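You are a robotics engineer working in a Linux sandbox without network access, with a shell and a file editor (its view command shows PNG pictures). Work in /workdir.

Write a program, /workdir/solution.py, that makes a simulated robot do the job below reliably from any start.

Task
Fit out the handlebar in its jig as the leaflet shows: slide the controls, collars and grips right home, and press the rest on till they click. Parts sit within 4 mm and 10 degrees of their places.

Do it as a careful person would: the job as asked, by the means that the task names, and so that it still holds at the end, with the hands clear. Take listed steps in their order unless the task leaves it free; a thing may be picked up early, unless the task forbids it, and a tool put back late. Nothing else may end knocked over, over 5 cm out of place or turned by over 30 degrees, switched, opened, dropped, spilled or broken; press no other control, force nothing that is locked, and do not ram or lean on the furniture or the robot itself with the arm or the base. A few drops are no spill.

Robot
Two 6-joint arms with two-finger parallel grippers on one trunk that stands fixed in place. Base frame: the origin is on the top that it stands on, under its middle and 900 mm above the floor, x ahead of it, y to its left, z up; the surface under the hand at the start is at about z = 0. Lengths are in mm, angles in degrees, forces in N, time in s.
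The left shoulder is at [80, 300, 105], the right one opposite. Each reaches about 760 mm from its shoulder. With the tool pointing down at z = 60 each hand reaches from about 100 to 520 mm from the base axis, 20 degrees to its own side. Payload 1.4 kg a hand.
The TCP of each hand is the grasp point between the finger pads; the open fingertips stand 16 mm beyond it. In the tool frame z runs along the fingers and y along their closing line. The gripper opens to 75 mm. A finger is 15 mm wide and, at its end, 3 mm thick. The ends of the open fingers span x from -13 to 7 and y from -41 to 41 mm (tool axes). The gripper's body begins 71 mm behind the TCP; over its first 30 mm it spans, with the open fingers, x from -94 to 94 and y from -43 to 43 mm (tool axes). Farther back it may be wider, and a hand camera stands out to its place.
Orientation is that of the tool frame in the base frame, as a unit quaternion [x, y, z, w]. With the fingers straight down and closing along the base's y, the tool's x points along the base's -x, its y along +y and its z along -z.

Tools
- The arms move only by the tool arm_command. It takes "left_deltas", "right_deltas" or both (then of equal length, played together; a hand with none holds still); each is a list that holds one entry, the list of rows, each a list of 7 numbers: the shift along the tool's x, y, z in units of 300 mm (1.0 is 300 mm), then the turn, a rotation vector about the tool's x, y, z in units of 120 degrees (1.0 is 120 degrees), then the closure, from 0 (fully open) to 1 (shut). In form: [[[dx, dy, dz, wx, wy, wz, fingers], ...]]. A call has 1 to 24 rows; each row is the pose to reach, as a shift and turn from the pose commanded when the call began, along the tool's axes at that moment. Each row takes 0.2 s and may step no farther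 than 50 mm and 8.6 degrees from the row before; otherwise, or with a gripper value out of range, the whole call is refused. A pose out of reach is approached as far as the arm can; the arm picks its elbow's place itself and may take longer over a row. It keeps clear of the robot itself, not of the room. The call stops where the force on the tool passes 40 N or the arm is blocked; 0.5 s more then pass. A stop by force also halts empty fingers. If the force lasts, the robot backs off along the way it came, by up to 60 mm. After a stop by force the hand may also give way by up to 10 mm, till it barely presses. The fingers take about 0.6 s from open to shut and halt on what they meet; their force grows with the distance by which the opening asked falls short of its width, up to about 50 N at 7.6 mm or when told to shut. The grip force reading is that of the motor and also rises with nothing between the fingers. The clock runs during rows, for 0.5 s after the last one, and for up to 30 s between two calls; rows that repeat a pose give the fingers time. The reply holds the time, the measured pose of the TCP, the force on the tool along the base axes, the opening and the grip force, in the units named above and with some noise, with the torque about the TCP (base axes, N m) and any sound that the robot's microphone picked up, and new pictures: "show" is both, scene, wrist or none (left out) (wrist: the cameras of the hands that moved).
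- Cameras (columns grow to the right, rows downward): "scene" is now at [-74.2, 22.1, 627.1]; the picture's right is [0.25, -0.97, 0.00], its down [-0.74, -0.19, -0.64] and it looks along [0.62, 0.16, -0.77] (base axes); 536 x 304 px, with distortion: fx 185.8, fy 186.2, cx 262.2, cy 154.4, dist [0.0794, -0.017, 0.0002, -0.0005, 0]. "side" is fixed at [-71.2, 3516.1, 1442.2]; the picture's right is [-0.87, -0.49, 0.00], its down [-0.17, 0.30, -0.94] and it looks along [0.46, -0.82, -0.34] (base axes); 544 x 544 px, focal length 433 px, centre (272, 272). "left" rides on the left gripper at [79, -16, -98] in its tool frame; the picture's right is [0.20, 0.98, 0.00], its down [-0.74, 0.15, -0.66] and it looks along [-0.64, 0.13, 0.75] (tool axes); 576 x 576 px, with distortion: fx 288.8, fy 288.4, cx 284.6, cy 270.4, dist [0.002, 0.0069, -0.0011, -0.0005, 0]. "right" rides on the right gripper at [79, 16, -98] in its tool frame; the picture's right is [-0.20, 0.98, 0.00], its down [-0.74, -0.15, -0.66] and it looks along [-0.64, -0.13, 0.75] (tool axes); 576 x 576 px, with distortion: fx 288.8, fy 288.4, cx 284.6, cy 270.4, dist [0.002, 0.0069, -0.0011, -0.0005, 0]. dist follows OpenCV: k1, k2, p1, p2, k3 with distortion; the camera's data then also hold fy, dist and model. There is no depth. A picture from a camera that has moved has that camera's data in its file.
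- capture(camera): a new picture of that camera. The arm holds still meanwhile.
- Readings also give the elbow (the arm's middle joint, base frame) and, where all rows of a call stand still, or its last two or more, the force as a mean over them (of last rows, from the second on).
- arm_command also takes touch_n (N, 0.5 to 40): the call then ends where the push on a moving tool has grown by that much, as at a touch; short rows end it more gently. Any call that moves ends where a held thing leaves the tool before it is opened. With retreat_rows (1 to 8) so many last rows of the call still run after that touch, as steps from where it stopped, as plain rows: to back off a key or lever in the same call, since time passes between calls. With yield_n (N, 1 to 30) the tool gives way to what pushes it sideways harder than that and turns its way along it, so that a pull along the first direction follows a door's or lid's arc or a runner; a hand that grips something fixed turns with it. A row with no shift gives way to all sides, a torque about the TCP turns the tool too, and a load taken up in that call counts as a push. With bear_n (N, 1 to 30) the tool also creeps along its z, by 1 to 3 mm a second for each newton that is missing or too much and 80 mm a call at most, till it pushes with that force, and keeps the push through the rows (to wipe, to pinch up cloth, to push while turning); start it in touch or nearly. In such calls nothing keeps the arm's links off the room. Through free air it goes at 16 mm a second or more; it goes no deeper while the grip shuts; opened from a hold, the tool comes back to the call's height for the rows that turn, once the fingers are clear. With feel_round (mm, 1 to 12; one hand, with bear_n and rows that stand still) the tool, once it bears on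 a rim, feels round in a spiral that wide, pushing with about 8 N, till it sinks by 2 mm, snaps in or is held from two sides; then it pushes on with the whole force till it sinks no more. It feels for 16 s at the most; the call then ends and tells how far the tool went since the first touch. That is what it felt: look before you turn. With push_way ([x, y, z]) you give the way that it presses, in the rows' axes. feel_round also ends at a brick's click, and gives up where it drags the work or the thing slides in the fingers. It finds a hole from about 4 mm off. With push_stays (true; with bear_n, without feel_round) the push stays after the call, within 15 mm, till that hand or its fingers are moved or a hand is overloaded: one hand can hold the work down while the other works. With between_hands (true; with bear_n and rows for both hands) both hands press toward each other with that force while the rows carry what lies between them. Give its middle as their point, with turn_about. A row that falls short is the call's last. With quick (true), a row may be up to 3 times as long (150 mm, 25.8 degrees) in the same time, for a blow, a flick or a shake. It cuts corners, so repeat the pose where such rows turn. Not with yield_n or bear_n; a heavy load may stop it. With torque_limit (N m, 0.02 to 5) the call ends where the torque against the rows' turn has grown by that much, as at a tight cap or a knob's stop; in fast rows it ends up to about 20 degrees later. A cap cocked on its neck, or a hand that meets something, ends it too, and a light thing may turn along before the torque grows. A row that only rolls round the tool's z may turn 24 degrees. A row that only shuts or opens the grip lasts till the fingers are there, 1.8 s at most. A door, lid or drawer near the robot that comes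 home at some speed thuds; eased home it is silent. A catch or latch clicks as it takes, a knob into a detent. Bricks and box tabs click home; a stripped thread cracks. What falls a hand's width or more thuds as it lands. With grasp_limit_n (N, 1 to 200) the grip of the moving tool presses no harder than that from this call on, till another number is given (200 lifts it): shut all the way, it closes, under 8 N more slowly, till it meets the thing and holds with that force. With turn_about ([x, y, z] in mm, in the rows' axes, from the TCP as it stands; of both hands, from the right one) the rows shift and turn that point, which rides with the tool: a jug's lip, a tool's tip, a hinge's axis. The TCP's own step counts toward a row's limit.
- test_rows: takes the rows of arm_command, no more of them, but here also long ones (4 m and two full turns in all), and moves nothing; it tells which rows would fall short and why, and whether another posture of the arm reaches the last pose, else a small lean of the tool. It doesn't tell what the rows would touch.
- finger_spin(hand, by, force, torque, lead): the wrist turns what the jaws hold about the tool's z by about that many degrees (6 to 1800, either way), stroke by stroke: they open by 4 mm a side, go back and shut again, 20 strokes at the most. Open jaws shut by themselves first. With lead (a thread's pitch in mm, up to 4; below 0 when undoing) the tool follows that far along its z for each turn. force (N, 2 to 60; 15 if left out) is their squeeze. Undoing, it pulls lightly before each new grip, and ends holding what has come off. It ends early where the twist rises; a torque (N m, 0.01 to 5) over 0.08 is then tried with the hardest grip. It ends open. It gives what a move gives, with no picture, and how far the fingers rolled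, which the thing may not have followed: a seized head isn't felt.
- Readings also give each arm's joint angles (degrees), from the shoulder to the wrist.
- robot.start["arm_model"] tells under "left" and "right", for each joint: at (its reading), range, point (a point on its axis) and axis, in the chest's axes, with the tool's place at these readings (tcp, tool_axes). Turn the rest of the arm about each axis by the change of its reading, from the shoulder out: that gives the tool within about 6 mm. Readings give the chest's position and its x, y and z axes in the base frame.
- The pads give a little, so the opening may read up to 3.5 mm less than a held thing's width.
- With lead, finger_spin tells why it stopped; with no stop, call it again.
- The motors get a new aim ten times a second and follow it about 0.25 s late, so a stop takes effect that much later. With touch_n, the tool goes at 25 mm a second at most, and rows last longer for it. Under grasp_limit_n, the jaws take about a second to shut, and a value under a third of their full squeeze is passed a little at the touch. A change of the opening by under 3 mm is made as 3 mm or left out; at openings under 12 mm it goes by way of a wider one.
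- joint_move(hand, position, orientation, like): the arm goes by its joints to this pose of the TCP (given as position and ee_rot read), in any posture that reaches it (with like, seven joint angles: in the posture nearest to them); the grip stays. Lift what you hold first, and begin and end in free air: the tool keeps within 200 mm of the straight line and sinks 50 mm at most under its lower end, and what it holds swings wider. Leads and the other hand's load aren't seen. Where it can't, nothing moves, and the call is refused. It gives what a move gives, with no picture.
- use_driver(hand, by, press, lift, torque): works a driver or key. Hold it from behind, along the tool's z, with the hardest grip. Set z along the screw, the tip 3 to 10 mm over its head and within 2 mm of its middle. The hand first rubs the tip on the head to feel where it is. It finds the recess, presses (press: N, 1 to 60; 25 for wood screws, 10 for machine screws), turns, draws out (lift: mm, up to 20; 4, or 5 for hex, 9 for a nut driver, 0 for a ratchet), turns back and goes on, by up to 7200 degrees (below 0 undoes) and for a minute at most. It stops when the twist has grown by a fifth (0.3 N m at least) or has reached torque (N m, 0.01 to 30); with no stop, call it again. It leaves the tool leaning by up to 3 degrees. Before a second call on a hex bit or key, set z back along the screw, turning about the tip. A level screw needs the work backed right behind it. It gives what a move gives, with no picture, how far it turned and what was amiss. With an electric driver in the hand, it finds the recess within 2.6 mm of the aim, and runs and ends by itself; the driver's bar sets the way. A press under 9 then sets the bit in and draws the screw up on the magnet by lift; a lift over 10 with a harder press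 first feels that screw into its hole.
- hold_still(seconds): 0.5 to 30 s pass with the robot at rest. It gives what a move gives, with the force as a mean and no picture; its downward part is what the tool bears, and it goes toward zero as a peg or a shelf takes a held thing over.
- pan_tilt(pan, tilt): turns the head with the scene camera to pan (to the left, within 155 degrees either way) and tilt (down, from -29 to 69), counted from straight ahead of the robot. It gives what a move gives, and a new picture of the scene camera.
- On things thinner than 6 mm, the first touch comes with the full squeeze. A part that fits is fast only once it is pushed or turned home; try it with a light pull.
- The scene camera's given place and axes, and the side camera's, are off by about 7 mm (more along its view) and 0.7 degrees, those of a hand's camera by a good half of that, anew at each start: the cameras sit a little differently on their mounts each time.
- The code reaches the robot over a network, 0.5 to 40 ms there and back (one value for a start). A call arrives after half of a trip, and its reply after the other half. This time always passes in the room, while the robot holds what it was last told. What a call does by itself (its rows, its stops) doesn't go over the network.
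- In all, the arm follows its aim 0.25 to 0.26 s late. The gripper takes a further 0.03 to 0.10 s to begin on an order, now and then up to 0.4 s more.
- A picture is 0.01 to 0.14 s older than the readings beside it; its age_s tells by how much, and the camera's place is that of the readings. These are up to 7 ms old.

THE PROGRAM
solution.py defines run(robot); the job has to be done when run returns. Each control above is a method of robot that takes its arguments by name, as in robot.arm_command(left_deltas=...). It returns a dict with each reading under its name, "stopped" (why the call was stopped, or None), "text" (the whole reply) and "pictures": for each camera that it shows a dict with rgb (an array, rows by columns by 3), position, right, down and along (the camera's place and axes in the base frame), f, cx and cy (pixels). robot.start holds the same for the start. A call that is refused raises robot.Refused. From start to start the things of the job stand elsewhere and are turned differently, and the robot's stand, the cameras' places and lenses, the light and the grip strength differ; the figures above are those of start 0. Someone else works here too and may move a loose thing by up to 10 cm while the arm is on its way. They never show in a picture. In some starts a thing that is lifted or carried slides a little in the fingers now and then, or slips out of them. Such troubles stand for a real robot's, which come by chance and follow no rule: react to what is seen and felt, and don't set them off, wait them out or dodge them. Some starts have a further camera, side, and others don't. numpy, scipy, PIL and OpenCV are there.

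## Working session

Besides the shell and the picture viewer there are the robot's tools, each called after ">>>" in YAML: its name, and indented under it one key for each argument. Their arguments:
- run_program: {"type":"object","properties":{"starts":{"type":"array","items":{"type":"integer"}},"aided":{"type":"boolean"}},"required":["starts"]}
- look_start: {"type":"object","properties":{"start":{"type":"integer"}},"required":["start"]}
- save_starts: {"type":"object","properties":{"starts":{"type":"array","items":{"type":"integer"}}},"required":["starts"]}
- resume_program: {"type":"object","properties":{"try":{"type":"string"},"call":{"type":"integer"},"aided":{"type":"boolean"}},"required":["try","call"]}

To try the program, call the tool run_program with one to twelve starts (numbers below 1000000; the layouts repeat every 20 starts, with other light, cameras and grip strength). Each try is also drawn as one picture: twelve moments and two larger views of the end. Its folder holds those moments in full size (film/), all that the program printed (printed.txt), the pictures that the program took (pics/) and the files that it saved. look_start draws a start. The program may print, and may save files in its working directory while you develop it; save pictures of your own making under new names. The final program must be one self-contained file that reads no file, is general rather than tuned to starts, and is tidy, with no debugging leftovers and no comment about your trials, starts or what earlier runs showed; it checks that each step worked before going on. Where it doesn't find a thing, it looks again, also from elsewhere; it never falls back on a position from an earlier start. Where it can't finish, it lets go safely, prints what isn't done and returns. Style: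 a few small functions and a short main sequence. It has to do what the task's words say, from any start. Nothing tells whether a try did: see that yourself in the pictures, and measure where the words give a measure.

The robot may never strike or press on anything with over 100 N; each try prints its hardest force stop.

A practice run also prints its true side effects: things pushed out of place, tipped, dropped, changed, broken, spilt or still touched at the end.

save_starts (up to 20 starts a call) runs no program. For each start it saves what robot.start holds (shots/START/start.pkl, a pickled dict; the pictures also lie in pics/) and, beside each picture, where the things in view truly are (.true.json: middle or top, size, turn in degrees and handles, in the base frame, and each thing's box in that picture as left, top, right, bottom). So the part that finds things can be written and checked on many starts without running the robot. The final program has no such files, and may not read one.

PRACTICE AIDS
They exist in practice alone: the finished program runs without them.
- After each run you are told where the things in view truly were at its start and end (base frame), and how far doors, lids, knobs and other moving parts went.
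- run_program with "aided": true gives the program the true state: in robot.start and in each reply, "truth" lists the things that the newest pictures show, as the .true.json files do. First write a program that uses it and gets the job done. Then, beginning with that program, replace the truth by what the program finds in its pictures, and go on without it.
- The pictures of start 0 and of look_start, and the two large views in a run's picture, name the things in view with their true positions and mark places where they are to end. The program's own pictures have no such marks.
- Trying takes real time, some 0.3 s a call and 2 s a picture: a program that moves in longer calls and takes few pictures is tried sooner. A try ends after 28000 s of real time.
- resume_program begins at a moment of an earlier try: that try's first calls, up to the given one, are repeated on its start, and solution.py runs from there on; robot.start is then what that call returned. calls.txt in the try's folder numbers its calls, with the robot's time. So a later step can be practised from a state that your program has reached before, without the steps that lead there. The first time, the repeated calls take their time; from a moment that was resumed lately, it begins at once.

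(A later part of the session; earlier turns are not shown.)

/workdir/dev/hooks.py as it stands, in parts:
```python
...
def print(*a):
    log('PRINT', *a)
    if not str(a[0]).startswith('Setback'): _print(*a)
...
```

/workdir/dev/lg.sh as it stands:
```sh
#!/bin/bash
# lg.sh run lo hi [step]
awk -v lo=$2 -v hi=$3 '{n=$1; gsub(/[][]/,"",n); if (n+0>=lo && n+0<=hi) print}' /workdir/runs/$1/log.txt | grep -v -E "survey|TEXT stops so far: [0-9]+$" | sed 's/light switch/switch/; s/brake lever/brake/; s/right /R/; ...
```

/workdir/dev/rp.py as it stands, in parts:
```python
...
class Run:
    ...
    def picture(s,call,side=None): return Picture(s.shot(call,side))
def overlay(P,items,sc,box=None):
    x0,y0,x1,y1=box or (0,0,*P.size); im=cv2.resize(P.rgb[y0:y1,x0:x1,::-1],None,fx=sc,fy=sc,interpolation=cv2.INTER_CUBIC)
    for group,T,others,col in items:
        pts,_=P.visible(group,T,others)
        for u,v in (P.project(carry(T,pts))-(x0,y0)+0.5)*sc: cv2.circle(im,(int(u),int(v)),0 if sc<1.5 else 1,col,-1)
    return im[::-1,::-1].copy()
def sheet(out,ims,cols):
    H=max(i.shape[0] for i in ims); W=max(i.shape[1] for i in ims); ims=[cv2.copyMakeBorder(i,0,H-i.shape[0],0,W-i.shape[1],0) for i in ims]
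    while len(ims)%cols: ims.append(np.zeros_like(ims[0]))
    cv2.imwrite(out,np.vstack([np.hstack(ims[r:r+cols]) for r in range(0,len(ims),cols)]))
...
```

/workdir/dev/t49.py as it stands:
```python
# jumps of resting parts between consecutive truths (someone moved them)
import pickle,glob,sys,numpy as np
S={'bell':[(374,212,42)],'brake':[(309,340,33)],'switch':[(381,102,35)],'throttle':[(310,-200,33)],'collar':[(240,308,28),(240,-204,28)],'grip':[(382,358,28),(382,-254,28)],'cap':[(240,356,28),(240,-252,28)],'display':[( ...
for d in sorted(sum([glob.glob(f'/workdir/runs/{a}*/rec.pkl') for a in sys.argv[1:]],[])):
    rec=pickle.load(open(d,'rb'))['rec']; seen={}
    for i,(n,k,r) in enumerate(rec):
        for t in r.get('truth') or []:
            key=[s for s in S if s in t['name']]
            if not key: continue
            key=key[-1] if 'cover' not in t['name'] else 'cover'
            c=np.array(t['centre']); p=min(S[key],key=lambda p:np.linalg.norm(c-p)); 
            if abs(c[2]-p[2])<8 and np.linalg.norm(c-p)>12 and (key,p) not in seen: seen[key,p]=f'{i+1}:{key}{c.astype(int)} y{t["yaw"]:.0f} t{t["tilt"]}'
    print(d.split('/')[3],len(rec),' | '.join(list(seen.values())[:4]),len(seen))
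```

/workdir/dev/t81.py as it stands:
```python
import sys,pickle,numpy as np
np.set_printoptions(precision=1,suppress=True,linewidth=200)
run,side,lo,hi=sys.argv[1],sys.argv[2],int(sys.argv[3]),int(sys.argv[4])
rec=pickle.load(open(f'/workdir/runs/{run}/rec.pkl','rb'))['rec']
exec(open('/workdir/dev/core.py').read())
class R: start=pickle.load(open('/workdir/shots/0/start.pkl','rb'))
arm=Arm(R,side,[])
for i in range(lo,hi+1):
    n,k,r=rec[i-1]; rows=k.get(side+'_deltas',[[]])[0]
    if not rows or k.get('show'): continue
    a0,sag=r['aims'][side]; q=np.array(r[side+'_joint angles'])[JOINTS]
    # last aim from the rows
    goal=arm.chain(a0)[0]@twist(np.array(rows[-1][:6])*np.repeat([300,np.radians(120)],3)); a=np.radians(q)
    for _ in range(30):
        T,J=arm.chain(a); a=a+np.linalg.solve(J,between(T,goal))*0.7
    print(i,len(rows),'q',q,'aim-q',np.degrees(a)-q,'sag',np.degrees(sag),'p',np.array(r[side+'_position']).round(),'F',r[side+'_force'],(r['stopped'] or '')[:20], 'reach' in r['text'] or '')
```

```bash
cd /workdir && for s in 85 86 91; do W=170 dev/lg.sh 023_start$s 22 48 | grep -v "TEXT joint F" | grep -v "found\|SETBACK" | head -24; echo; done; grep -h "PLAN light" runs/022_start*/log.txt runs/023_start*/log.txt | cut -c1-90
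```

```text
[24] >> pick
[24] PLAN switch Rt 46.8 lean 20 [91, 90] 39.8 merit 0.01 
[27] seen switch q j70 73 rel [134.9 96.8 -55.7 0.2 0.1 1.5] tcp [-1.3 -2.9 37.7] f [-2.9 -3.6 -0.2] op 56.0 d [0.3 0.2 0.2] -90 t 0
[30] seen switch q j67 66 rel [135.7 96.2 -55.1 0.3 -0.3 0.7] tcp [-4.7 -4.2 5.2] f [3.7 3.3 0.8] op 56.0 d [-0.4 0.8 -0.3] -90 t 0
[32] seen switch q 63 rel [137.3 94. -55.4 0.1 -0.2 0.6] tcp [-3.4 -3.9 4.2] f [5. 5.3 1.3] op 56.0 d [-2.1 3. 0. ] -90 t 0
[34] seen switch q 69 rel [136.7 93.8 -54.9 0.2 -0.2 1.1] tcp [-2.9 -5.1 4. ] f [0.3 0.6 0.2] op 56.0 d [-1.4 3.2 -0.5] -90 t 0
[34] PRINT Setback: the hand does not get to the switch.
[34] >> recover
[37] >> pick
[37] PLAN switch Rt 101.5 lean 25 [91, 90] 39.8 merit 0.06 
[39] seen switch q j61 j63 74 rel [135.3 96.6 -56. 0.4 -0.1 1.1] tcp [-3.1 -8. 38.9] f [4.2 5.4 0.1] op 56.0 d [-0.1 0.4 0.5] -90 t 0
[42] seen switch q 63 rel [136. 96.5 -55.8 0.4 -0. 1.4] tcp [-2.7 -7.7 5.2] f [4.8 3.9 1.7] op 56.0 d [-0.8 0.5 0.3] -90 t 0
[44] seen switch q 65 rel [133.4 98. -55.3 0.2 -0. 1.2] tcp [-2. -6.9 8.4] f [0.2 -0.2 -2. ] op 56.0 d [1.9 -1. -0.1] -90 t 0
[47] held switch q j67 68 69 rel [138.2 97.3 -21. 0.8 3. 1.4] tcp [-4.7 -7.1 8. ] f [-4.5 -4.6 -2.5] op 40.2 d [0.1 0.7 0.1] -90 t 3

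[24] >> pick
[24] PLAN switch Rt 47.3 lean 20 [89, 90] 39.8 merit 0.00 
[27] PRINT Setback: the hand met something on its way.
[27] >> recover
[30] >> pick
[30] PLAN switch Rt 88.8 lean 20 [89, 90] 39.8 merit 0.00 
[32] PRINT Setback: the hand met something on its way.
[32] >> recover
[35] >> pick
[35] PLAN switch Rt 96.1 lean 20 [89, 90] 39.8 merit 0.00 
[38] seen switch q j56 j56 67 rel [136.2 93.9 -55.2 0.1 -0.2 0.8] tcp [-3.8 -8.3 25.9] f [2.1 3.1 0.9] op 56.0 d [-1. 3.1 -0.2] -90 t 0
[41] seen switch q j52 j56 60 rel [136.2 93.8 -55.3 -0.1 0. 1.2] tcp [-5.2 -7.7 35.1] f [-0.3 -1.9 -0.8] op 56.0 d [-0.9 3.2 -0.2] -90 t 0
[45] seen switch q j55 j57 66 rel [135.3 95.8 -55.7 0.3 -0.2 1. ] tcp [-4.8 -11.2 8.5] f [0.2 0.6 -0.8] op 56.0 d [-0.1 1.2 0.3] -90 t 0
[47] seen switch q j62 j56 66 rel [134.8 97.3 -56.1 0.4 -0.1 0.9] tcp [-3.4 -7.7 9.2] f [-2.7 -5.1 -1.1] op 56.0 d [0.4 -0.3 0.7] -90 t 0

[24] >> pick
[24] PLAN switch Rt 47.2 lean 20 [90, 90] 39.8 merit 0.02 
[27] seen switch q j54 j54 70 rel [136.1 92.8 -54.8 -0. 0. 0.6] tcp [-2.3 -4.4 40.6] f [-3. -3.8 -1.2] op 56.0 d [-0.9 4.2 -0.6] -90 t 0
[29] seen switch q j49 j47 64 rel [135.7 89.1 -55.7 0. -0. 1.8] tcp [-2.9 -2.6 5.6] f [5.7 5.3 0.9] op 56.0 d [-0.4 7.8 0.2] -90 t 0
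[31] seen switch q j50 j34 66 rel [136.8 89.7 -54.9 0.2 0. 1.6] tcp [-4. -6.5 5.6] f [2.3 2.9 -0.1] op 56.0 d [-1.5 7.3 -0.6] -90 t 0
[33] seen switch q j54 j58 69 rel [136.9 90.4 -54.3 0.1 -0.2 1.4] tcp [-3.8 -7.8 4.6] f [2.6 3.7 1.8] op 56.0 d [-1.6 6.6 -1.1] -90 t 0
[33] PRINT Setback: the hand does not get to the switch.
[33] >> recover
[36] >> pick
[36] PLAN switch Rt 101.1 lean 25 [91, 90] 39.8 merit 0.05 
[38] seen switch q j56 j55 61 rel [136.8 92.5 -54.5 0.1 -0.3 1.7] tcp [-7.8 -7.2 36.8] f [4.5 4.7 0.8] op 56.0 d [-1.6 4.5 -0.9] -90 t 0
[41] seen switch q j59 j60 62 rel [135.7 90.6 -54.5 0. -0.2 2.5] tcp [-2.6 -3.9 3.2] f [0.8 0.9 -0.6] op 56.0 d [-0.5 6.4 -0.9] -90 t 0
[43] seen switch q j56 j58 62 rel [136. 90.6 -54.6 0.1 -0. 1.7] tcp [-3.5 -6.4 4.6] f [0.6 1.4 -1.8] op 56.0 d [-0.7 6.4 -0.8] -90 t 0
[45] seen switch q j57 j45 68 rel [136.3 91.3 -54.1 0.1 -0.3 1.7] tcp [-3. -6.1 10.7] f [-0.5 -1.1 -0.7] op 56.0 d [-1.1 5.7 -1.3] -90 t 0
[48] held switch q j60 j63 62 64 rel [136.5 89.2 -16.3 0.1 -0.3 1.3] tcp [-3.7 -6.1 10.5] f [-3.8 -3.9 -1.8] op 40.2 d [-1.3 6.8 -2.1] -90 t 0

[24] PLAN light switch right t 47.8 lean 20 yaw [90, 90] 39.8 merit 0.05 
[24] PLAN light switch right t 47.4 lean 20 yaw [90, 90] 39.8 merit 0.06 
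[24] PLAN light switch right t 47.2 lean 20 yaw [90, 90] 39.8 merit 0.06 
[38] PLAN light switch right t 102.6 lean 25 yaw [90, 90] 39.8 merit 0.02 
[24] PLAN light switch right t 47.2 lean 25 yaw [91, 90] 39.8 merit 0.00 
[24] PLAN light switch right t 47.1 lean 25 yaw [90, 90] 39.8 merit 0.01 
[24] PLAN light switch right t 48.1 lean 25 yaw [88, 90] 39.8 merit 0.00 
[24] PLAN light switch right t 47.0 lean 25 yaw [89, 90] 39.8 merit 0.00 
[24] PLAN light switch right t 47.3 lean 20 yaw [90, 90] 39.8 merit 0.04 
[24] PLAN light switch right t 47.2 lean 25 yaw [89, 90] 39.8 merit 0.00 
[24] PLAN light switch right t 47.1 lean 25 yaw [89, 90] 39.8 merit 0.00 
[24] PLAN light switch right t 47.2 lean 20 yaw [89, 90] 39.8 merit 0.04 
[24] PLAN light switch right t 47.4 lean 20 yaw [91, 90] 39.8 merit 0.03 
[24] PLAN light switch right t 47.1 lean 20 yaw [90, 90] 39.8 merit 0.06 
[24] PLAN light switch right t 46.8 lean 20 yaw [91, 90] 39.8 merit 0.01 
[37] PLAN light switch right t 101.5 lean 25 yaw [91, 90] 39.8 merit 0.06 
[24] PLAN light switch right t 47.3 lean 20 yaw [89, 90] 39.8 merit 0.00 
[30] PLAN light switch right t 88.8 lean 20 yaw [89, 90] 39.8 merit 0.00 
[35] PLAN light switch right t 96.1 lean 20 yaw [89, 90] 39.8 merit 0.00 
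[24] PLAN light switch right t 47.4 lean 20 yaw [90, 90] 39.8 merit 0.04 
[24] PLAN light switch right t 46.8 lean 20 yaw [91, 90] 39.8 merit 0.05 
[24] PLAN light switch right t 47.4 lean 20 yaw [90, 90] 39.8 merit 0.02 
[42] PLAN light switch right t 110.3 lean 30 yaw [89, 90] 39.8 merit 0.00 
[24] PLAN light switch right t 47.2 lean 20 yaw [90, 90] 39.8 merit 0.02 
[36] PLAN light switch right t 101.1 lean 25 yaw [91, 90] 39.8 merit 0.05 
[24] PLAN light switch right t 47.3 lean 20 yaw [90, 90] 39.8 merit 0.01 
[24] PLAN light switch right t 46.8 lean 20 yaw [89, 90] 39.8 merit 0.06 
[24] PLAN light switch right t 46.4 lean 20 yaw [90, 90] 39.8 merit 0.01 
[24] PLAN light switch right t 46.5 lean 25 yaw [91, 90] 39.8 merit 0.02 
```

```bash
cd /workdir && export OMP_NUM_THREADS=1 OPENBLAS_NUM_THREADS=1; for s in 85 86 91 84; do echo $s; python dev/t81.py 023_start$s right 25 47 | cut -c1-190 | head -12; done; python dev/t71.py 0
```

```text
85
25 24 q [ 49.3  61.   22.1  81.6  74.2 -41.3] aim-q [ 0.3  1.4 -1.2  0.9 -0.6 -0.7] sag [-0.2  0.1 -0.1 -0.2 -0.1 -0.1] p [385. 104.  80.] F [-2.4, -3.4, -1.1]  
26 1 q [ 49.3  61.   22.1  81.6  74.2 -41.3] aim-q [ 0.3  1.3 -1.   0.8 -0.6 -0.7] sag [-0.2  0.1 -0.1 -0.2 -0.1 -0.1] p [385. 104.  80.] F [-2.4, -3.4, 0.6]  
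28 8 q [ 49.   58.6  27.3  79.4  73.6 -42.5] aim-q [-0.2 -2.5  1.8 -1.6 -0.9 -1.1] sag [-0.1  0.1 -0.1 -0.2 -0.1 -0.1] p [384. 101.  77.] F [2.8, 3.7, 0.5]  
29 9 q [ 49.3  54.   43.   67.8  73.4 -42.8] aim-q [ 0.2 -1.8  0.9 -1.1 -0.7 -0.7] sag [-0.1 -0.2  0.2 -0.5 -0.1 -0.1] p [383. 104.  48.] F [3.8, 5.1, 0.7]  
31 6 q [ 49.   53.1  44.8  66.1  73.8 -42.3] aim-q [-0.3 -2.1  0.8 -0.9  0.7  1.1] sag [-0.1 -0.2  0.2 -0.5 -0.1 -0.1] p [386. 102.  48.] F [4.4, 5.4, 1.2]  
33 19 q [ 48.9  53.   45.2  66.1  73.9 -41.9] aim-q [-0.1 -0.4 -0.8  0.3 -0.2 -0.1] sag [-0.1 -0.2  0.2 -0.5 -0.1  0.1] p [385. 100.  47.] F [-0.3, 0.7, 0.4]  
36 3 q [ 49.   53.   45.2  66.1  73.9 -41.9] aim-q [-0.1 -0.1  0.  -0.   0.   0. ] sag [-0.1 -0.2 -0.1 -0.2 -0.1  0. ] p [385. 101.  47.] F [0.0, -0.1, 0.1]  
37 8 q [ 48.5  54.6  32.9  76.5  73.6 -42.1] aim-q [-0.4  1.5 -1.2  0.9 -0.7 -1. ] sag [-0.1 -0.2 -0.1 -0.2 -0.1  0. ] p [386.  96.  87.] F [-4.7, -4.9, -1.8]  
38 6 q [ 47.5  48.1  46.7  66.   70.2 -42.4] aim-q [-0.3 -1.8  1.1 -0.9 -1.  -1. ] sag [-0.1 -0.2 -0.1 -0.1 -0.1 -0. ] p [387.  98.  82.] F [4.2, 5.3, 1.1]  
40 4 q [ 47.8  47.8  48.2  64.8  70.2 -42.4] aim-q [ 0.1 -2.1  0.3 -0.7 -0.2 -0.8] sag [-0.1 -0.2 -0.1 -0.1 -0.1 -0. ] p [384. 100.  79.] F [4.4, 4.5, 1.8]  
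41 9 q [ 47.5  47.1  56.3  57.2  70.3 -42.6] aim-q [-0.3 -2.2  1.  -1.1  0.4 -0.6] sag [-0.1 -0.2 -0.1 -0.1 -0.1 -0. ] p [387.  99.  49.] F [4.4, 4.6, 0.9]  
43 7 q [ 47.8  46.7  56.3  57.2  70.1 -42.9] aim-q [ 0.  -1.6 -1.2  0.8 -0.9 -0.8] sag [-0.1 -0.3 -0.1 -0.1 -0.1 -0. ] p [385. 101.  52.] F [-0.2, -0.3, -3.0]  
86
25 24 q [ 49.1  61.8  20.1  84.7  77.5 -37.7] aim-q [ 0.3  4.1 -5.2  2.9 -0.7 -0.4] sag [-0.2  0.  -0.3  0.1  0.   0. ] p [386.  91.  80.] F [-0.1, -0.2, 1.8]  
26 2 q [ 49.1  61.8  20.1  84.7  77.5 -37.7] aim-q [ 0.3  4.1 -5.3  3.  -0.7 -0.4] sag [-0.2  0.  -0.3  0.1  0.   0. ] p [386.  91.  80.] F [0.5, 0.1, 1.3]  
29 3 q [ 49.   62.   19.9  84.8  77.5 -37.6] aim-q [ 0.1  0.  -0.   0.   0.   0. ] sag [-0.2  0.  -0.3  0.1  0.   0. ] p [387.  90.  80.] F [-0.4, -0.1, -0.1]  
30 10 q [ 48.4  55.6  25.4  82.7  77.4 -38. ] aim-q [-0.4 -2.5  1.2 -0.6 -0.8 -0.6] sag [-0.2  0.  -0.3  0.1  0.   0. ] p [388.  84. 110.] F [1.7, 2.4, 0.1]  
31 7 q [ 48.9  62.2  20.3  84.9  77.6 -37.3] aim-q [ 0.5  3.3 -5.   2.6  0.4  0.7] sag [-0.2 -0.3 -0.1  0.1  0.   0. ] p [387.  88.  76.] F [-1.8, -2.9, -0.1]  
34 3 q [ 48.7  63.3  19.7  85.5  77.6 -37.3] aim-q [ 0.1 -0.  -1.7  0.4  0.   0. ] sag [-0.2 -0.3 -0.1  0.1  0.   0. ] p [386.  87.  69.] F [0.6, 1.1, -1.1]  
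35 10 q [ 48.1  57.   25.4  83.4  77.4 -37.7] aim-q [-0.4 -3.1  1.5 -0.8 -0.7 -0.6] sag [-0.2 -0.3 -0.1  0.1  0.   0. ] p [388.  80.  98.] F [-0.7, 1.3, -1.5]  
36 8 q [ 49.1  63.7  17.8  86.2  77.6 -37.7] aim-q [ 0.3  1.6 -2.3  1.4 -0.1 -0.4] sag [-0.2 -0.6  0.2  0.1  0.   0. ] p [386.  90.  74.] F [0.4, -1.6, 0.1]  
39 12 q [ 48.7  63.4  19.3  86.3  76.6 -39.8] aim-q [-0.3  1.1 -3.3  1.4 -1.  -0.6] sag [-0.2 -0.6  0.2  0.1  0.   0. ] p [385.  86.  70.] F [2.3, 2.6, 0.4]  
42 6 q [ 48.6  63.2  19.1  86.3  76.2 -40. ] aim-q [-0.4  1.4 -2.9  1.4 -0.7 -0.8] sag [-0.2 -0.6  0.2  0.1  0.   0. ] p [385.  87.  72.] F [-1.9, -1.5, -1.0]  
44 10 q [ 48.8  55.6  40.   73.   76.8 -40.5] aim-q [ 0.1 -0.7 -1.4 -0.1 -0.1 -0.4] sag [-0.2 -0.6  0.2  0.1  0.   0. ] p [384.  85.  46.] F [0.9, 0.2, -0.7]  
46 6 q [ 48.9  55.8  39.6  72.3  76.6 -39.4] aim-q [ 0.2  1.5 -2.1 -0.4 -1.1  0.5] sag [-0.2 -0.6 -0.1  0.1  0.   0. ] p [385.  89.  46.] F [-4.3, -4.9, -1.0]  
91
25 24 q [ 50.5  56.7  29.7  77.   76.3 -38.7] aim-q [ 0.4  1.1 -0.5  0.3 -0.9 -0.6] sag [-0.  -0.2 -0.  -0.1 -0.   0. ] p [380. 108.  83.] F [-2.8, -4.6, -2.4]  
26 1 q [ 50.5  56.7  29.7  77.   76.3 -38.7] aim-q [ 0.4  1.1 -0.6  0.3 -0.9 -0.6] sag [-0.  -0.2 -0.  -0.1 -0.   0. ] p [380. 108.  83.] F [-3.7, -4.5, -1.1]  
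28 11 q [ 50.2  51.3  47.6  63.5  75.7 -40.1] aim-q [-0.1 -1.7  0.5 -0.3 -1.2 -0.6] sag [-0.  -0.2 -0.  -0.1 -0.   0. ] p [381. 107.  50.] F [4.8, 6.7, 1.5]  
30 5 q [ 49.9  50.7  48.9  63.3  74.9 -41.5] aim-q [-0.3 -1.7  0.   1.3 -0.7 -0.6] sag [-0.  -0.2 -0.  -0.1 -0.1  0. ] p [381. 104.  50.] F [4.0, 3.1, -0.1]  
32 19 q [ 49.8  51.4  47.9  64.4  74.8 -41. ] aim-q [ 0.  -0.6 -0.4  0.1 -0.3  0.1] sag [-0.  -0.2 -0.   0.1 -0.1  0. ] p [380. 103.  48.] F [2.1, 3.1, 0.9]  
35 3 q [ 49.8  51.4  48.   64.4  74.8 -41.1] aim-q [ 0.  -0.1 -0.1  0.   0.   0.1] sag [ 0.  -0.4 -0.2  0.1 -0.2  0. ] p [380. 103.  48.] F [0.5, 0.0, -0.2]  
36 11 q [ 49.4  51.7  37.5  74.   74.7 -41.6] aim-q [-0.4  1.4 -0.9  1.  -1.  -0.7] sag [ 0.  -0.4 -0.2  0.1 -0.2  0. ] p [380.  97.  91.] F [-4.6, -3.3, -1.1]  
37 15 q [ 49.   46.3  50.5  63.1  71.3 -40.7] aim-q [ 0.  -1.8  0.1 -0.2 -0.8 -0.5] sag [ 0.  -0.4 -0.2  0.1 -0.2  0. ] p [376. 104.  81.] F [4.3, 5.1, 1.1]  
39 6 q [ 48.8  46.4  48.3  64.1  71.2 -40.9] aim-q [-0.4  1.  -0.1  0.  -0.9 -0.4] sag [ 0.  -0.4 -0.2  0.1 -0.2  0. ] p [381. 106.  91.] F [-5.1, -4.8, -1.7]  
40 13 q [ 48.7  46.4  57.9  55.2  71.4 -40.7] aim-q [-0.3 -0.7  0.1 -0.1  0.5  0.8] sag [ 0.  -0.4 -0.2  0.1 -0.2  0. ] p [382. 105.  48.] F [-0.4, 0.8, -0.3]  
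42 7 q [ 48.6  46.3  57.6  56.1  71.3 -41.8] aim-q [-0.3 -2.3 -1.1  1.1 -1.  -0.7] sag [ 0.  -0.4 -0.2  0.1 -0.2  0. ] p [381. 103.  50.] F [0.4, 0.6, -2.2]  
44 18 q [ 48.6  45.4  58.   55.8  71.4 -40.9] aim-q [-0.  -0.3 -0.3  0.3 -0.3  0.1] sag [ 0.  -0.4 -0.2  0.1 -0.2  0. ] p [381. 103.  55.] F [-0.5, -0.8, -0.1]  
84
25 24 q [ 50.3  52.1  37.1  72.5  74.2 -36.6] aim-q [ 0.2 -0.5  0.3 -1.1 -0.6 -0.8] sag [-0.  -0.  -0.3  0.   0.  -0.1] p [374. 109.  91.] F [2.3, 0.2, 0.3]  
26 5 q [ 50.3  52.4  40.5  70.3  74.2 -37. ] aim-q [ 0.3  0.8 -0.8 -0.7 -0.6 -0.6] sag [-0.  -0.  -0.3  0.   0.  -0.1] p [372. 107.  72.] F [-2.3, -2.9, -1.0]  
28 8 q [ 50.5  51.6  40.9  69.   73.9 -37.4] aim-q [ 0.3 -2.4  0.6 -0.9 -1.1 -0.8] sag [-0.  -0.  -0.3  0.   0.  -0.1] p [373. 113.  78.] F [3.8, 3.1, 0.0]  
30 8 q [ 50.2  50.4  39.8  68.1  73.6 -37.6] aim-q [-0.2 -1.7 -0.2  0.  -0.8 -0.7] sag [-0.  -0.3 -0.3  0.  -0.  -0.1] p [380. 117.  96.] F [5.3, 5.2, 2.0]  
32 9 q [ 50.1  50.8  39.6  69.7  73.9 -37.7] aim-q [-0.3  1.5 -1.5  1.1  0.6 -0.9] sag [-0.  -0.3 -0.3  0.  -0.  -0.1] p [377. 112.  92.] F [-5.2, -5.6, -1.5]  
33 11 q [ 50.4  49.6  50.2  61.   73.9 -37.7] aim-q [ 0.1 -1.8 -0.  -0.2 -0.9 -0.9] sag [-0.  -0.3 -0.3  0.1 -0.  -0.1] p [375. 113.  54.] F [4.2, 6.0, 1.3]  
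35 4 q [ 50.2  49.3  50.9  60.5  73.7 -38.1] aim-q [-0.3 -2.5  1.4 -1.2 -1.  -0.6] sag [-0.  -0.3 -0.3  0.1 -0.  -0.1] p [376. 112.  53.] F [4.5, 5.0, 1.3]  
37 17 q [ 50.1  47.8  53.2  59.   73.8 -37.7] aim-q [ 0.1 -0.1 -0.9  0.2  0.1  0.1] sag [-0.  -0.5 -0.  -0.2 -0.  -0.1] p [376. 110.  56.] F [-1.3, -2.4, -2.1]  
39 3 q [ 50.1  47.8  53.1  59.   73.9 -37.7] aim-q [ 0.1 -0.1 -0.8  0.2 -0.   0.1] sag [ 0.1 -0.4 -0.3  0.  -0.  -0. ] p [376. 110.  56.] F [-0.7, 0.4, -0.7]  
40 7 q [ 49.9  48.7  43.4  67.6  73.8 -37.9] aim-q [-0.1  1.1 -0.6  0.2 -0.  -0.5] sag [ 0.1 -0.4 -0.3  0.  -0.  -0. ] p [377. 108.  92.] F [-5.2, -4.2, -2.1]  
42 24 q [ 34.2 -22.1 125.7  58.7  72.8 -53.6] aim-q [ 0.1  0.3  1.  -2.7  0.2 -0.1] sag [ 0.1 -0.4 -0.3  0.  -0.  -0. ] p [ 235. -163.  111.] F [0.7, 0.3, 0.6]  
43 3 q [ 34.3 -22.1 125.9  57.1  72.8 -53.6] aim-q [ 0.   0.3  0.7 -1.1  0.2 -0.1] sag [ 0.1 -0.4 -0.3  0.  -0.  -0. ] p [ 240. -159.  111.] F [1.3, 0.0, 1.7]  
light switch 20 PICK 2.2 tool[  6.  51. -46.] at[331.  76.  89.] mat19 leaf4 mot14 lee8 
      HOME 5.2 tool[ -9. -24.  12.] at[265.  14.  94.] mat75 leaf155 mot99 lee21 lee28 21
light switch 25 PICK 0.9 tool[  6.  51. -47.] at[332.  70.  88.] mat18 leaf4 mot12 lee11 
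      HOME 5.5 tool[ -9. -24.  12.] at[265.  14.  94.] mat74 leaf155 mot99 lee23 lee28 23
light switch 30 PICK 0.4 tool[  4.  52. -48.] at[332.  67.  88.] mat18 leaf3 mot10 lee13 
      HOME 5.9 tool[ -7. -24.  14.] at[265.  14.  94.] mat74 leaf154 mot99 lee24 lee28 24
```

```bash
cd /workdir && export OMP_NUM_THREADS=1 OPENBLAS_NUM_THREADS=1; ls runs | cut -c1-3 | uniq -c | tr '\n' ' '; echo; python dev/t49.py $(ls runs | cut -c1-3 | uniq | tail -12) 2>&1 | sed -E 's/[0-9]+:grip\[ ?240 +(308|-204) +28\] y(162|-5) t90( \| )?//g' | awk 'NF>3' | cut -c1-200
```

```text
      1 002       1 003       1 004       2 005       1 006       3 007       2 008       2 009       4 010      12 011      12 012      12 013      12 014       3 015      12 017      12 019      12 020      12 022      12 023 
010_start2 575 352:lamp[350  81  29] y88 t90 3
012_start20 266 263:signal[217 234  22] y85 t90 3
012_start21 165 33:cover[ 326 -251   21] y-89 t0 3
012_start25 240 237:signal[410 167  22] y172 t90 3
012_start28 235 221:signal[295 -10  24] y56 t146 3
012_start29 225 222:signal[338 152  24] y55 t180 3
012_start30 187 126:lamp[391 265  32] y-90 t45 | 184:signal[370 292  22] y74 t90 4
017_start32 1021 1020:signal[ 358 -153   24] y-84 t1 3
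017_start39 819 453:cover[ 307 -246   21] y-91 t0 | 715:cap[252 333  23] y98 t163 4
017_start44 707 683:signal[355 129  23] y-26 t49 3
017_start46 404 313:display[321 178  19] y-89 t0 3
017_start50 745 450:cap[234 343  28] y4 t90 | 450:display[369 144  20] y-91 t0 10
019_start57 740 46:display[365 158  19] y-91 t0 3
019_start59 457 170:key[ 375 -170   20] y-68 t0 3
019_start61 452 47:display[392 163  19] y-90 t0 3
020_start39 438 33:display[307 137  19] y-82 t0 | 399:cap[233 317  28] y1 t90 10
022_start73 642 274:cover[ 327 -252   21] y-92 t0 3
022_start77 802 588:lamp[380 174  32] y-88 t0 | 588:signal[ 325 -233   24] y-115 t146 5
022_start83 416 363:display[367 145  20] y-91 t1 | 363:cover[ 287 -287   24] y-91 t1 8
023_start86 545 44:display[329 145  19] y-92 t0 3
```

```bash
cd /workdir && W=170 dev/lg.sh 023_start91 128 168 | grep -v "TEXT joint F" | grep -v "SETBACK" | head -24; echo ...; W=170 dev/lg.sh 023_start91 470 505 | grep -v "TEXT joint F" | grep -v "SETBACK" | head -12; echo; W=190 dev/lg.sh 023_start88 335 352 | grep -v "TEXT joint F" | grep -v "SETBACK" | head -14; echo; W=170 dev/lg.sh 023_start88 425 540 | grep -v "TEXT joint F" | grep  "TRY\|TEXT\|PRINT\|>>\|PLAN" | head -44
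```

```text
[128] held throttle q j68 65 72 rel [-0.1 -71.2 0.2 2.1 0.9 0.7] tcp [-9.6 -5. 3. ] f [-1.9 -2.3 -3. ] op 51.4 d [-0. 2.2 2.8] -90 t 2
[130] held throttle q j73 70 70 rel [-0.3 -22.3 0.6 -1.7 0.6 -0.5] tcp [-9.5 -5.3 1.9] f [-1.9 -3.9 -3.5] op 51.4 d [0.2 2.3 1.3] -91 t 3
[132] held throttle q j69 69 71 rel [-0.3 -1.2 0.7 -0.9 0.4 -0.8] tcp [-9.5 -5.4 2. ] f [-0.3 -4.7 -2.4] op 51.4 d [0.1 2.2 1.3] -90 t 2
[132] >> let_go
[137] seen throttle q j70 74 rel [-0.7 -2.5 -0. 2.2 0.3 1.1] tcp [-7.8 -16.6 37.7] f [-0.6 1.4 -1.6] op 61.2 d [0.6 2.5 -0. ] -90 t 0
[138] >> pick
[138] PRINT Setback: there is no room to take the brake.
[138] >> recover
[160] found brake [0.5 -0.9] 0
[160] >> pick
[160] PLAN brake Lt 347.1 lean 34 [-90, -90] 58.2 merit 0.00 
[162] seen brake q j62 j66 70 rel [40.9 139.1 -53.5 0.6 4.8 -0.1] tcp [5.7 7.6 39.9] f [-1.2 2.1 2.8] op 74.2 d [1. -0.6 -1.3] -89 t 5
[165] seen brake q j58 j66 71 rel [43.1 135.8 -53.8 0.8 5.4 -1. ] tcp [13.5 7.8 9.4] f [-0.5 0.1 1.8] op 73.8 d [-1.4 3.1 -0.9] -89 t 5
[168] held brake q j65 71 66 rel [45.2 136.9 -27.1 0.4 6.3 -0.3] tcp [13.2 7.3 9.3] f [-0.8 -0.5 -2. ] op 58.8 d [-3.3 2.6 0.4] -88 t 6
...
[471] >> let_go
[476] seen key q j69 100 rel [-0.1 0.2 1.1 -0.1 -1.6 -0. ] tcp [-9.7 -5. 62. ] f [0.7 -3.3 -3.2] op 23.4 d [0.3 0.8 -0.1] -91 t 0
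[476] >> pick
[476] PRINT Setback: there is no room to take the lamp.
[476] >> recover
[498] found lamp [-3.2 1.9] 1
[498] >> pick
[498] PLAN lamp Lt 1033.3 lean 10 [-89, -90] 32 merit 0.88 
[500] seen lamp q j54 j53 83 rel [58.6 198.8 -77.1 -0. -0.2 1. ] tcp [-1.9 1.4 39.7] f [-3.4 0.1 -0.7] op 44.1 d [3.3 -0.8 0.2] -90 t 0
[503] seen lamp q j53 j58 83 rel [57.1 199.8 -76.9 -0.1 -0.2 1.6] tcp [0.2 0.7 11.2] f [-0.6 0.4 2. ] op 44.1 d [4.9 -1.9 -0.1] -90 t 0

[336] seen display q 80 rel [121.2 84.2 -94.4 -0. 0.3 -0.4] tcp [-2. 11.3 57.1] f [0.4 1.1 0.6] op 61.7 d [0.8 3.8 0.5] -90 t 0
[339] seen display q 70 rel [121.9 85.4 -94.9 0.3 0.2 -0.1] tcp [0.7 6.4 27. ] f [-0.3 0.5 1.6] op 61.7 d [0. 2.7 1. ] -90 t 0
[341] seen display q 72 rel [121.2 84.2 -94.7 0.4 0.3 -0.4] tcp [0.3 6.2 26.7] f [-1.4 0.8 0.6] op 61.7 d [0.7 3.8 0.8] -90 t 0
[343] TEXT arm_c stopped in row 8 (Lhand): the held thing left the tool; the commanded pose is now the measured one F [0.4, -0.8, -1.0] [-0.9, 0.8, -1.9]
[344] PRINT Setback: the hand was stopped.
[344] >> recover

[425] >> let_go
[430] >> pick
[430] PLAN key Rt 873.3 lean 25 [0, 15] 13.6 merit 0.57 
[444] >> insert
[457] TRY key | 0 1 1 0.0 2.6 1.6 2.0 | [0. 0.] d [-3.4 1.1 1.4] -90 t 0 z 13.6
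[457] >> press
[464] TEXT arm_c stopped in row 4 (Rhand): the arm was blocked (hand on something outside); the commanded pose is now the measured one F [-0.2, 0.8, -0.5] [0.2, 0.4, 6.4]
[467] PRINT Setback: the key does not click.
[467] >> recover
[472] >> insert
[479] TRY key | 0 0 2 0.0 2.3 0.8 2.8 | [0. 0.] d [-2.4 -0.6 1.7] -91 t 0 z 14.4
[479] >> insert
[488] TRY key | 0 0 3 0.0 1.9 1.5 3.3 | [0. 0.] d [-2.5 0. 2. ] -90 t 0 z 15.0
[488] >> insert
[495] TRY key | 0 0 4 0.0 1.9 -7.5 4.4 | [0. 0.] d [-2.8 0.1 2.1] -90 t 1 z 15.9
[495] >> insert
[504] TRY key | 0 1 5 0.0 2.2 -0.9 1.6 | [0. 0.] d [-2.5 -0.4 1.6] -90 t 1 z 13.4
[504] >> press
[511] TEXT arm_c stopped in row 4 (Rhand): the arm was blocked (hand on something outside); the commanded pose is now the measured one F [0.2, -0.1, 0.4] [1.1, 0.2, 7.5]
[515] TRY key | 0 1 5 0.0 2.0 -0.2 1.8 | [0. 0.] d [-2.6 0.4 1.4] -90 t 1 z 13.6
[515] >> let_go
[520] PRINT Setback: the key is not home.
[520] >> recover
[524] >> back_up
[524] PLAN key Lt 1094.0 lean 12 [-30, -30] 0 merit 0.84 
[532] >> press
[533] TEXT arm_c heard: snap F [-2.4, -0.2, 12.5] [-0.4, 1.4, -1.5]
[535] >> let_go
[540] >> pick
[540] PLAN lamp Lt 1123.7 lean 10 [-91, -90] 32 merit 0.67 
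```

```bash
cd /workdir && grep "found\|MISSING" runs/023_start91/log.txt | cut -c1-60 | tr '\n' ';'; echo; W=170 dev/lg.sh 023_start88 342 372 | grep -v "TEXT joint F" | grep -v "SETBACK" | head -14; for s in 84 85 86 87 88 89 90 91 92 93 94 95; do grep -h "found brake\|found lamp\|PLAN brake\|PLAN lamp" runs/023_start$s/log.txt | sed -E 's/\[[0-9]+\] //; s/left t [0-9.]+//; s/yaw//' | tr '\n' ';' | cut -c1-230; echo; done
```

```text
[24] found light switch [-1.5  2.1] 0;[24] found bell [-0.3  0.8] 1;[24] found throttle [-1.2  0.1] -2;[24] found right collar [-0.9 -0.7] 0;[24] found left collar [-0.9  0. ] -1;[24] found right grip [-0.1  0.3] 0;[24] found left grip [-0.   0.2] 0;[24] found right end cap [-1.8 -0. ] -3;[24] found left end cap [-1.2  0.5] 1;[24] found display [-1.9  0.2] 0;[24] found cover [-0.6  0.3] 0;[24] found key [-0.7  0.9] 15;[24] found right signal [-0.7 -0.5] 0;[24] found left signal [-0.7  0.6] 0;[24] found brake lever [  75.9 -427.5] -6;[24] found lamp [ -92.3 -205. ] -91;[160] found brake lever [ 0.5 -0.9] 0;[498] found lamp [-3.2  1.9] 1;
[343] TEXT arm_c stopped in row 8 (Lhand): the held thing left the tool; the commanded pose is now the measured one F [0.4, -0.8, -1.0] [-0.9, 0.8, -1.9]
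[344] PRINT Setback: the hand was stopped.
[344] >> recover
[367] found display [-0.5 0. ] 2
[367] >> pick
[367] PLAN display Lt 739.0 lean 25 [-88, -90] 49.6 merit 0.92 
[369] seen display q 78 rel [121.5 86.4 -94.1 0.1 0.2 1.4] tcp [0.5 7.3 56.1] f [-0.5 0.5 2.1] op 62.3 d [1.5 2.6 0.2] -88 t 0
[371] seen display q 70 rel [122.1 85.6 -94.2 0.4 0.1 1.6] tcp [0.3 7.7 25.6] f [0.5 0. 2.3] op 62.3 d [0.9 3.4 0.4] -88 t 0
found brake lever [ 0.2 -0.5] 0;found lamp [-1.4  0.1] -1;PLAN brake lever  lean 34  [-90, -90] 58.2 merit 0.00 ;PLAN lamp  lean 20  [-91, -90] 32 merit 0.50 ;

found brake lever [-1.   0.1] 0;found lamp [-3.2  0.2] -1;PLAN brake lever  lean 34  [-90, -90] 58.2 merit 0.00 ;PLAN lamp  lean 10  [-91, -90] 32 merit 0.88 ;

found brake lever [-0.1  0.1] 0;found lamp [-3.5  0.1] 0;PLAN brake lever  lean 34  [-90, -90] 58.2 merit 0.00 ;

found brake lever [-0.7 -0. ] 0;found lamp [-2.9 -0.2] 1;PLAN brake lever  lean 34  [-90, -90] 58.2 merit 0.01 ;PLAN lamp  lean 10  [-89, -90] 32 merit 0.89 ;

found brake lever [-1.5  0.6] -1;found lamp [-2.4  0.2] -1;PLAN brake lever  lean 36  [-91, -90] 58.2 merit 0.00 ;PLAN lamp  lean 10  [-91, -90] 32 merit 0.67 ;

found brake lever [-1.3  0.6] 0;found lamp [-3.   0.2] -1;PLAN brake lever  lean 36  [-90, -90] 58.2 merit 0.00 ;PLAN lamp  lean 10  [-91, -90] 32 merit 0.88 ;

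found lamp [-3.3 -0.7] -3;found brake lever [ 0.9 -0.6] 0;PLAN brake lever  lean 34  [-90, -90] 58.2 merit 0.00 ;PLAN lamp  lean 10  [-93, -90] 32 merit 0.88 ;

found brake lever [  75.9 -427.5] -6;found lamp [ -92.3 -205. ] -91;found brake lever [ 0.5 -0.9] 0;PLAN brake lever  lean 34  [-90, -90] 58.2 merit 0.00 ;found lamp [-3.2  1.9] 1;PLAN lamp  lean 10  [-89, -90] 32 merit 0.88 ;

found brake lever [0.2 0. ] 0;found lamp [-2.6  0.2] 1;PLAN brake lever  lean 36  [-90, -90] 58.2 merit 0.00 ;PLAN lamp  lean 10  [-89, -90] 32 merit 0.61 ;

found brake lever [ 0.3 -0.3] 0;found lamp [0.9 0.2] -1;PLAN brake lever  lean 36  [-90, -90] 58.2 merit 0.00 ;PLAN lamp  lean 20  [-91, -90] 32 merit 0.50 ;

found brake lever [-0.2  0.6] 0;found lamp [-1.   0.2] -1;PLAN brake lever  lean 34  [-90, -90] 58.2 merit 0.00 ;PLAN lamp  lean 20  [-91, -90] 32 merit 0.50 ;

found brake lever [ 0.  -0.3] 0;found lamp [-3.3  0.4] -1;PLAN brake lever  lean 34  [-90, -90] 58.2 merit 0.00 ;PLAN lamp  lean 10  [-91, -90] 32 merit 0.87 ;
```

```bash
cd /workdir && ls dev/*.py | tr '\n' ' '; echo; head -30 dev/rp.py; ls runs/023_start91/pics | head -14 | tr '\n' ' '; grep -l "survey\|def find\|find(" dev/t*.py | tr '\n' ' '
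```

```text
dev/ba.py dev/core.py dev/crop.py dev/dry.py dev/e1.py dev/e2.py dev/e3.py dev/e4.py dev/e5.py dev/e6.py dev/e7.py dev/ed.py dev/ex1.py dev/ex2.py dev/ex3.py dev/ex4.py dev/fing.py dev/full.py dev/hooks.py dev/jl.py dev/jq.py dev/lib0.py dev/model0.py dev/model1.py dev/montage.py dev/rp.py dev/scene.py dev/sim.py dev/smoke.py dev/sv.py dev/t1.py dev/t10.py dev/t11.py dev/t12.py dev/t13.py dev/t14.py dev/t15.py dev/t16.py dev/t17.py dev/t18.py dev/t19.py dev/t2.py dev/t20.py dev/t21.py dev/t22.py dev/t23.py dev/t24.py dev/t25.py dev/t26.py dev/t27.py dev/t28.py dev/t29.py dev/t3.py dev/t30.py dev/t31.py dev/t32.py dev/t33.py dev/t34.py dev/t35.py dev/t36.py dev/t37.py dev/t38.py dev/t39.py dev/t4.py dev/t40.py dev/t41.py dev/t42.py dev/t43.py dev/t44.py dev/t45.py dev/t46.py dev/t47.py dev/t48.py dev/t49.py dev/t5.py dev/t50.py dev/t51.py dev/t52.py dev/t53.py dev/t54.py dev/t55.py dev/t56.py dev/t57.py dev/t58.py dev/t59.py dev/t6.py dev/t60.py dev/t61.py dev/t62.py dev/t63.py dev/t64.py dev/t65.py dev/t66.py dev/t67.py dev/t68.py dev/t69.py dev/t7.py dev/t70.py dev/t71.py dev/t72.py dev/t73.py dev/t74.py dev/t75.py dev/t76.py dev/t77.py dev/t78.py dev/t79.py dev/t8.py dev/t80.py dev/t81.py dev/t82.py dev/t83.py dev/t9.py dev/tools.py dev/view.py dev/vis.py 
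# helpers for recorded runs: Run(name).shot(call) / .picture(call) / .fits ; CLI: rp.py out scale cols [-f] run:call[:x0,y0,x1,y1] ...
import pickle,sys,os,glob
exec(open('/workdir/dev/core.py').read()); np.set_printoptions(precision=1,suppress=True,linewidth=220)
def v6(T):
    v = between(np.eye(4), T); return np.r_[v[:3], np.degrees(v[3:])]
def shapes(g): return [((FINGERS[n] if n in FINGERS else globals()[n]),T) for n,T in g if n is not None]
class Run:
    def __init__(s,name):
        s.dir=f'/workdir/runs/{name}'; d=pickle.load(open(s.dir+'/rec.pkl','rb')); s.rec,s.fits=d['rec'],d['fits']
        files=sorted((f for f in glob.glob(s.dir+'/pics/*.png') if not os.path.basename(f).startswith('000')),key=lambda f:(int(os.path.basename(f).split('_')[0]),f))
        calls=[(i+1,c) for i,(n,k,r) in enumerate(s.rec) for c in sorted(r.get('pictures') or {})]
        s.files=dict(zip(calls,files)); s.side={i:c for i,c in calls}
        if len(calls)!=len(files): print('pics',len(files),'calls',len(calls))
    def shot(s,call,side=None):
        side=side or s.side[call]; return dict(s.rec[call-1][2]['pictures'][side],rgb=cv2.imread(s.files[call,side])[...,::-1].copy())
    def picture(s,call,side=None): return Picture(s.shot(call,side))
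def overlay(P,items,sc,box=None):
    x0,y0,x1,y1=box or (0,0,*P.size); im=cv2.resize(P.rgb[y0:y1,x0:x1,::-1],None,fx=sc,fy=sc,interpolation=cv2.INTER_CUBIC)
    for group,T,others,col in items:
        pts,_=P.visible(group,T,others)
        for u,v in (P.project(carry(T,pts))-(x0,y0)+0.5)*sc: cv2.circle(im,(int(u),int(v)),0 if sc<1.5 else 1,col,-1)
    return im[::-1,::-1].copy()
def sheet(out,ims,cols):
    H=max(i.shape[0] for i in ims); W=max(i.shape[1] for i in ims); ims=[cv2.copyMakeBorder(i,0,H-i.shape[0],0,W-i.shape[1],0) for i in ims]
    while len(ims)%cols: ims.append(np.zeros_like(ims[0]))
    cv2.imwrite(out,np.vstack([np.hstack(ims[r:r+cols]) for r in range(0,len(ims),cols)]))
if __name__=='__main__':
    a=sys.argv[1:]; fit='-f' in a; a=[x for x in a if x!='-f']; runs={}; ims=[]; box=None
    for spec in a[3:]:
        p=spec.split(':')
000_left.json 000_left.png 000_right.json 000_right.png 000_scene.json 000_scene.png 000_side.json 000_side.png 004_right.json 004_right.png 006_right.json 006_right.png 009_right.json 009_right.png dev/t18.py dev/t33.py 
```

```bash
cd /workdir && export OMP_NUM_THREADS=1 OPENBLAS_NUM_THREADS=1; cat dev/t33.py; python - <<'EOF'
exec(open('/workdir/dev/rp.py').read().split("if __name__")[0])
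r=Run('023_start91'); cs=[c for c in sorted(r.side) if c<=24]; print(cs,[r.side[c] for c in cs])
sheet('/tmp/a.png',[overlay(r.picture(c),[],0.7) for c in cs if r.side[c]=='left'],3)
EOF
```

```text
# offline replay of a recorded survey with other seeds:  t33.py seeds run... [-v] [only=name]
import sys,time,pickle; args=sys.argv[1:]; sys.argv=['x']; exec(open('/workdir/dev/rp.py').read().split("if __name__")[0]); np.set_printoptions(precision=1)
exec('KNOWN'+open('/workdir/dev/hooks.py').read().split('\nKNOWN')[1].split('\nmain')[0])
def replay(name,seed):
    global play,RANDOM
    RANDOM=np.random.default_rng(seed); R=Run(name); n=int(name.split('start')[1])
    class robot: start=STARTS[n]
    arms={s:Arm(robot,s) for s in ('right','left')}; views=[]; qs=[]
    for c in sorted(R.side)[:8]:
        side=R.side[c]; arm=arms[side]
        def play(*a,**k):
            arm.note(R.rec[c-1][2]); return dict(pictures={side:R.shot(c)})
        v=View(arm)
        if not arm.located: find_jig(arm,v)
        if arm.located: see_jig(arm,v,[]); views.append(v); qs.append(QS[-1])
    return views,qs
QS=[]; _learn=Arm.learn
def learn(*a): q=_learn(*a); QS.append(int(100*q)); return q
Arm.learn=learn
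class S(dict):
    def __missing__(s,n): return pickle.load(open(f'/workdir/shots/{n}/start.pkl','rb'))
STARTS=S()
def err(p): return min((p.pose[:2,3]-np.subtract(v,(250,70)) for k,v in KNOWN.items() if k==p.name or 'signal' in k and 'signal' in p.name),key=norm)
if __name__=='__main__' and args:
  for name in args[1:]:
    for seed in range(*eval(args[0])):
        t0=time.time(); views,qs=replay(name,seed); parts=leaflet(); res=[]; t1=time.time()
        for p in sorted(parts,key=lambda p:np.ptp(p.colours[0])<0.1):
            if not find(p,views,parts,0): res.append(f'{p.name} MISSING'); continue
            e=norm(err(p)); dy=(heading(p.pose)-heading(p.home)+180)%360-180
            if e>3.5 or abs(dy)>7 and not p.round: res.append(f'{p.name} {e:.0f}/{dy:.0f}')
        print(name,seed,qs,*res,'t %.0f %.0f'%(t1-t0,time.time()-t1),flush=True)
[3, 5, 7, 9, 11, 15, 17, 19, 21, 23] ['right', 'right', 'right', 'right', 'right', 'left', 'left', 'left', 'left', 'left']
```

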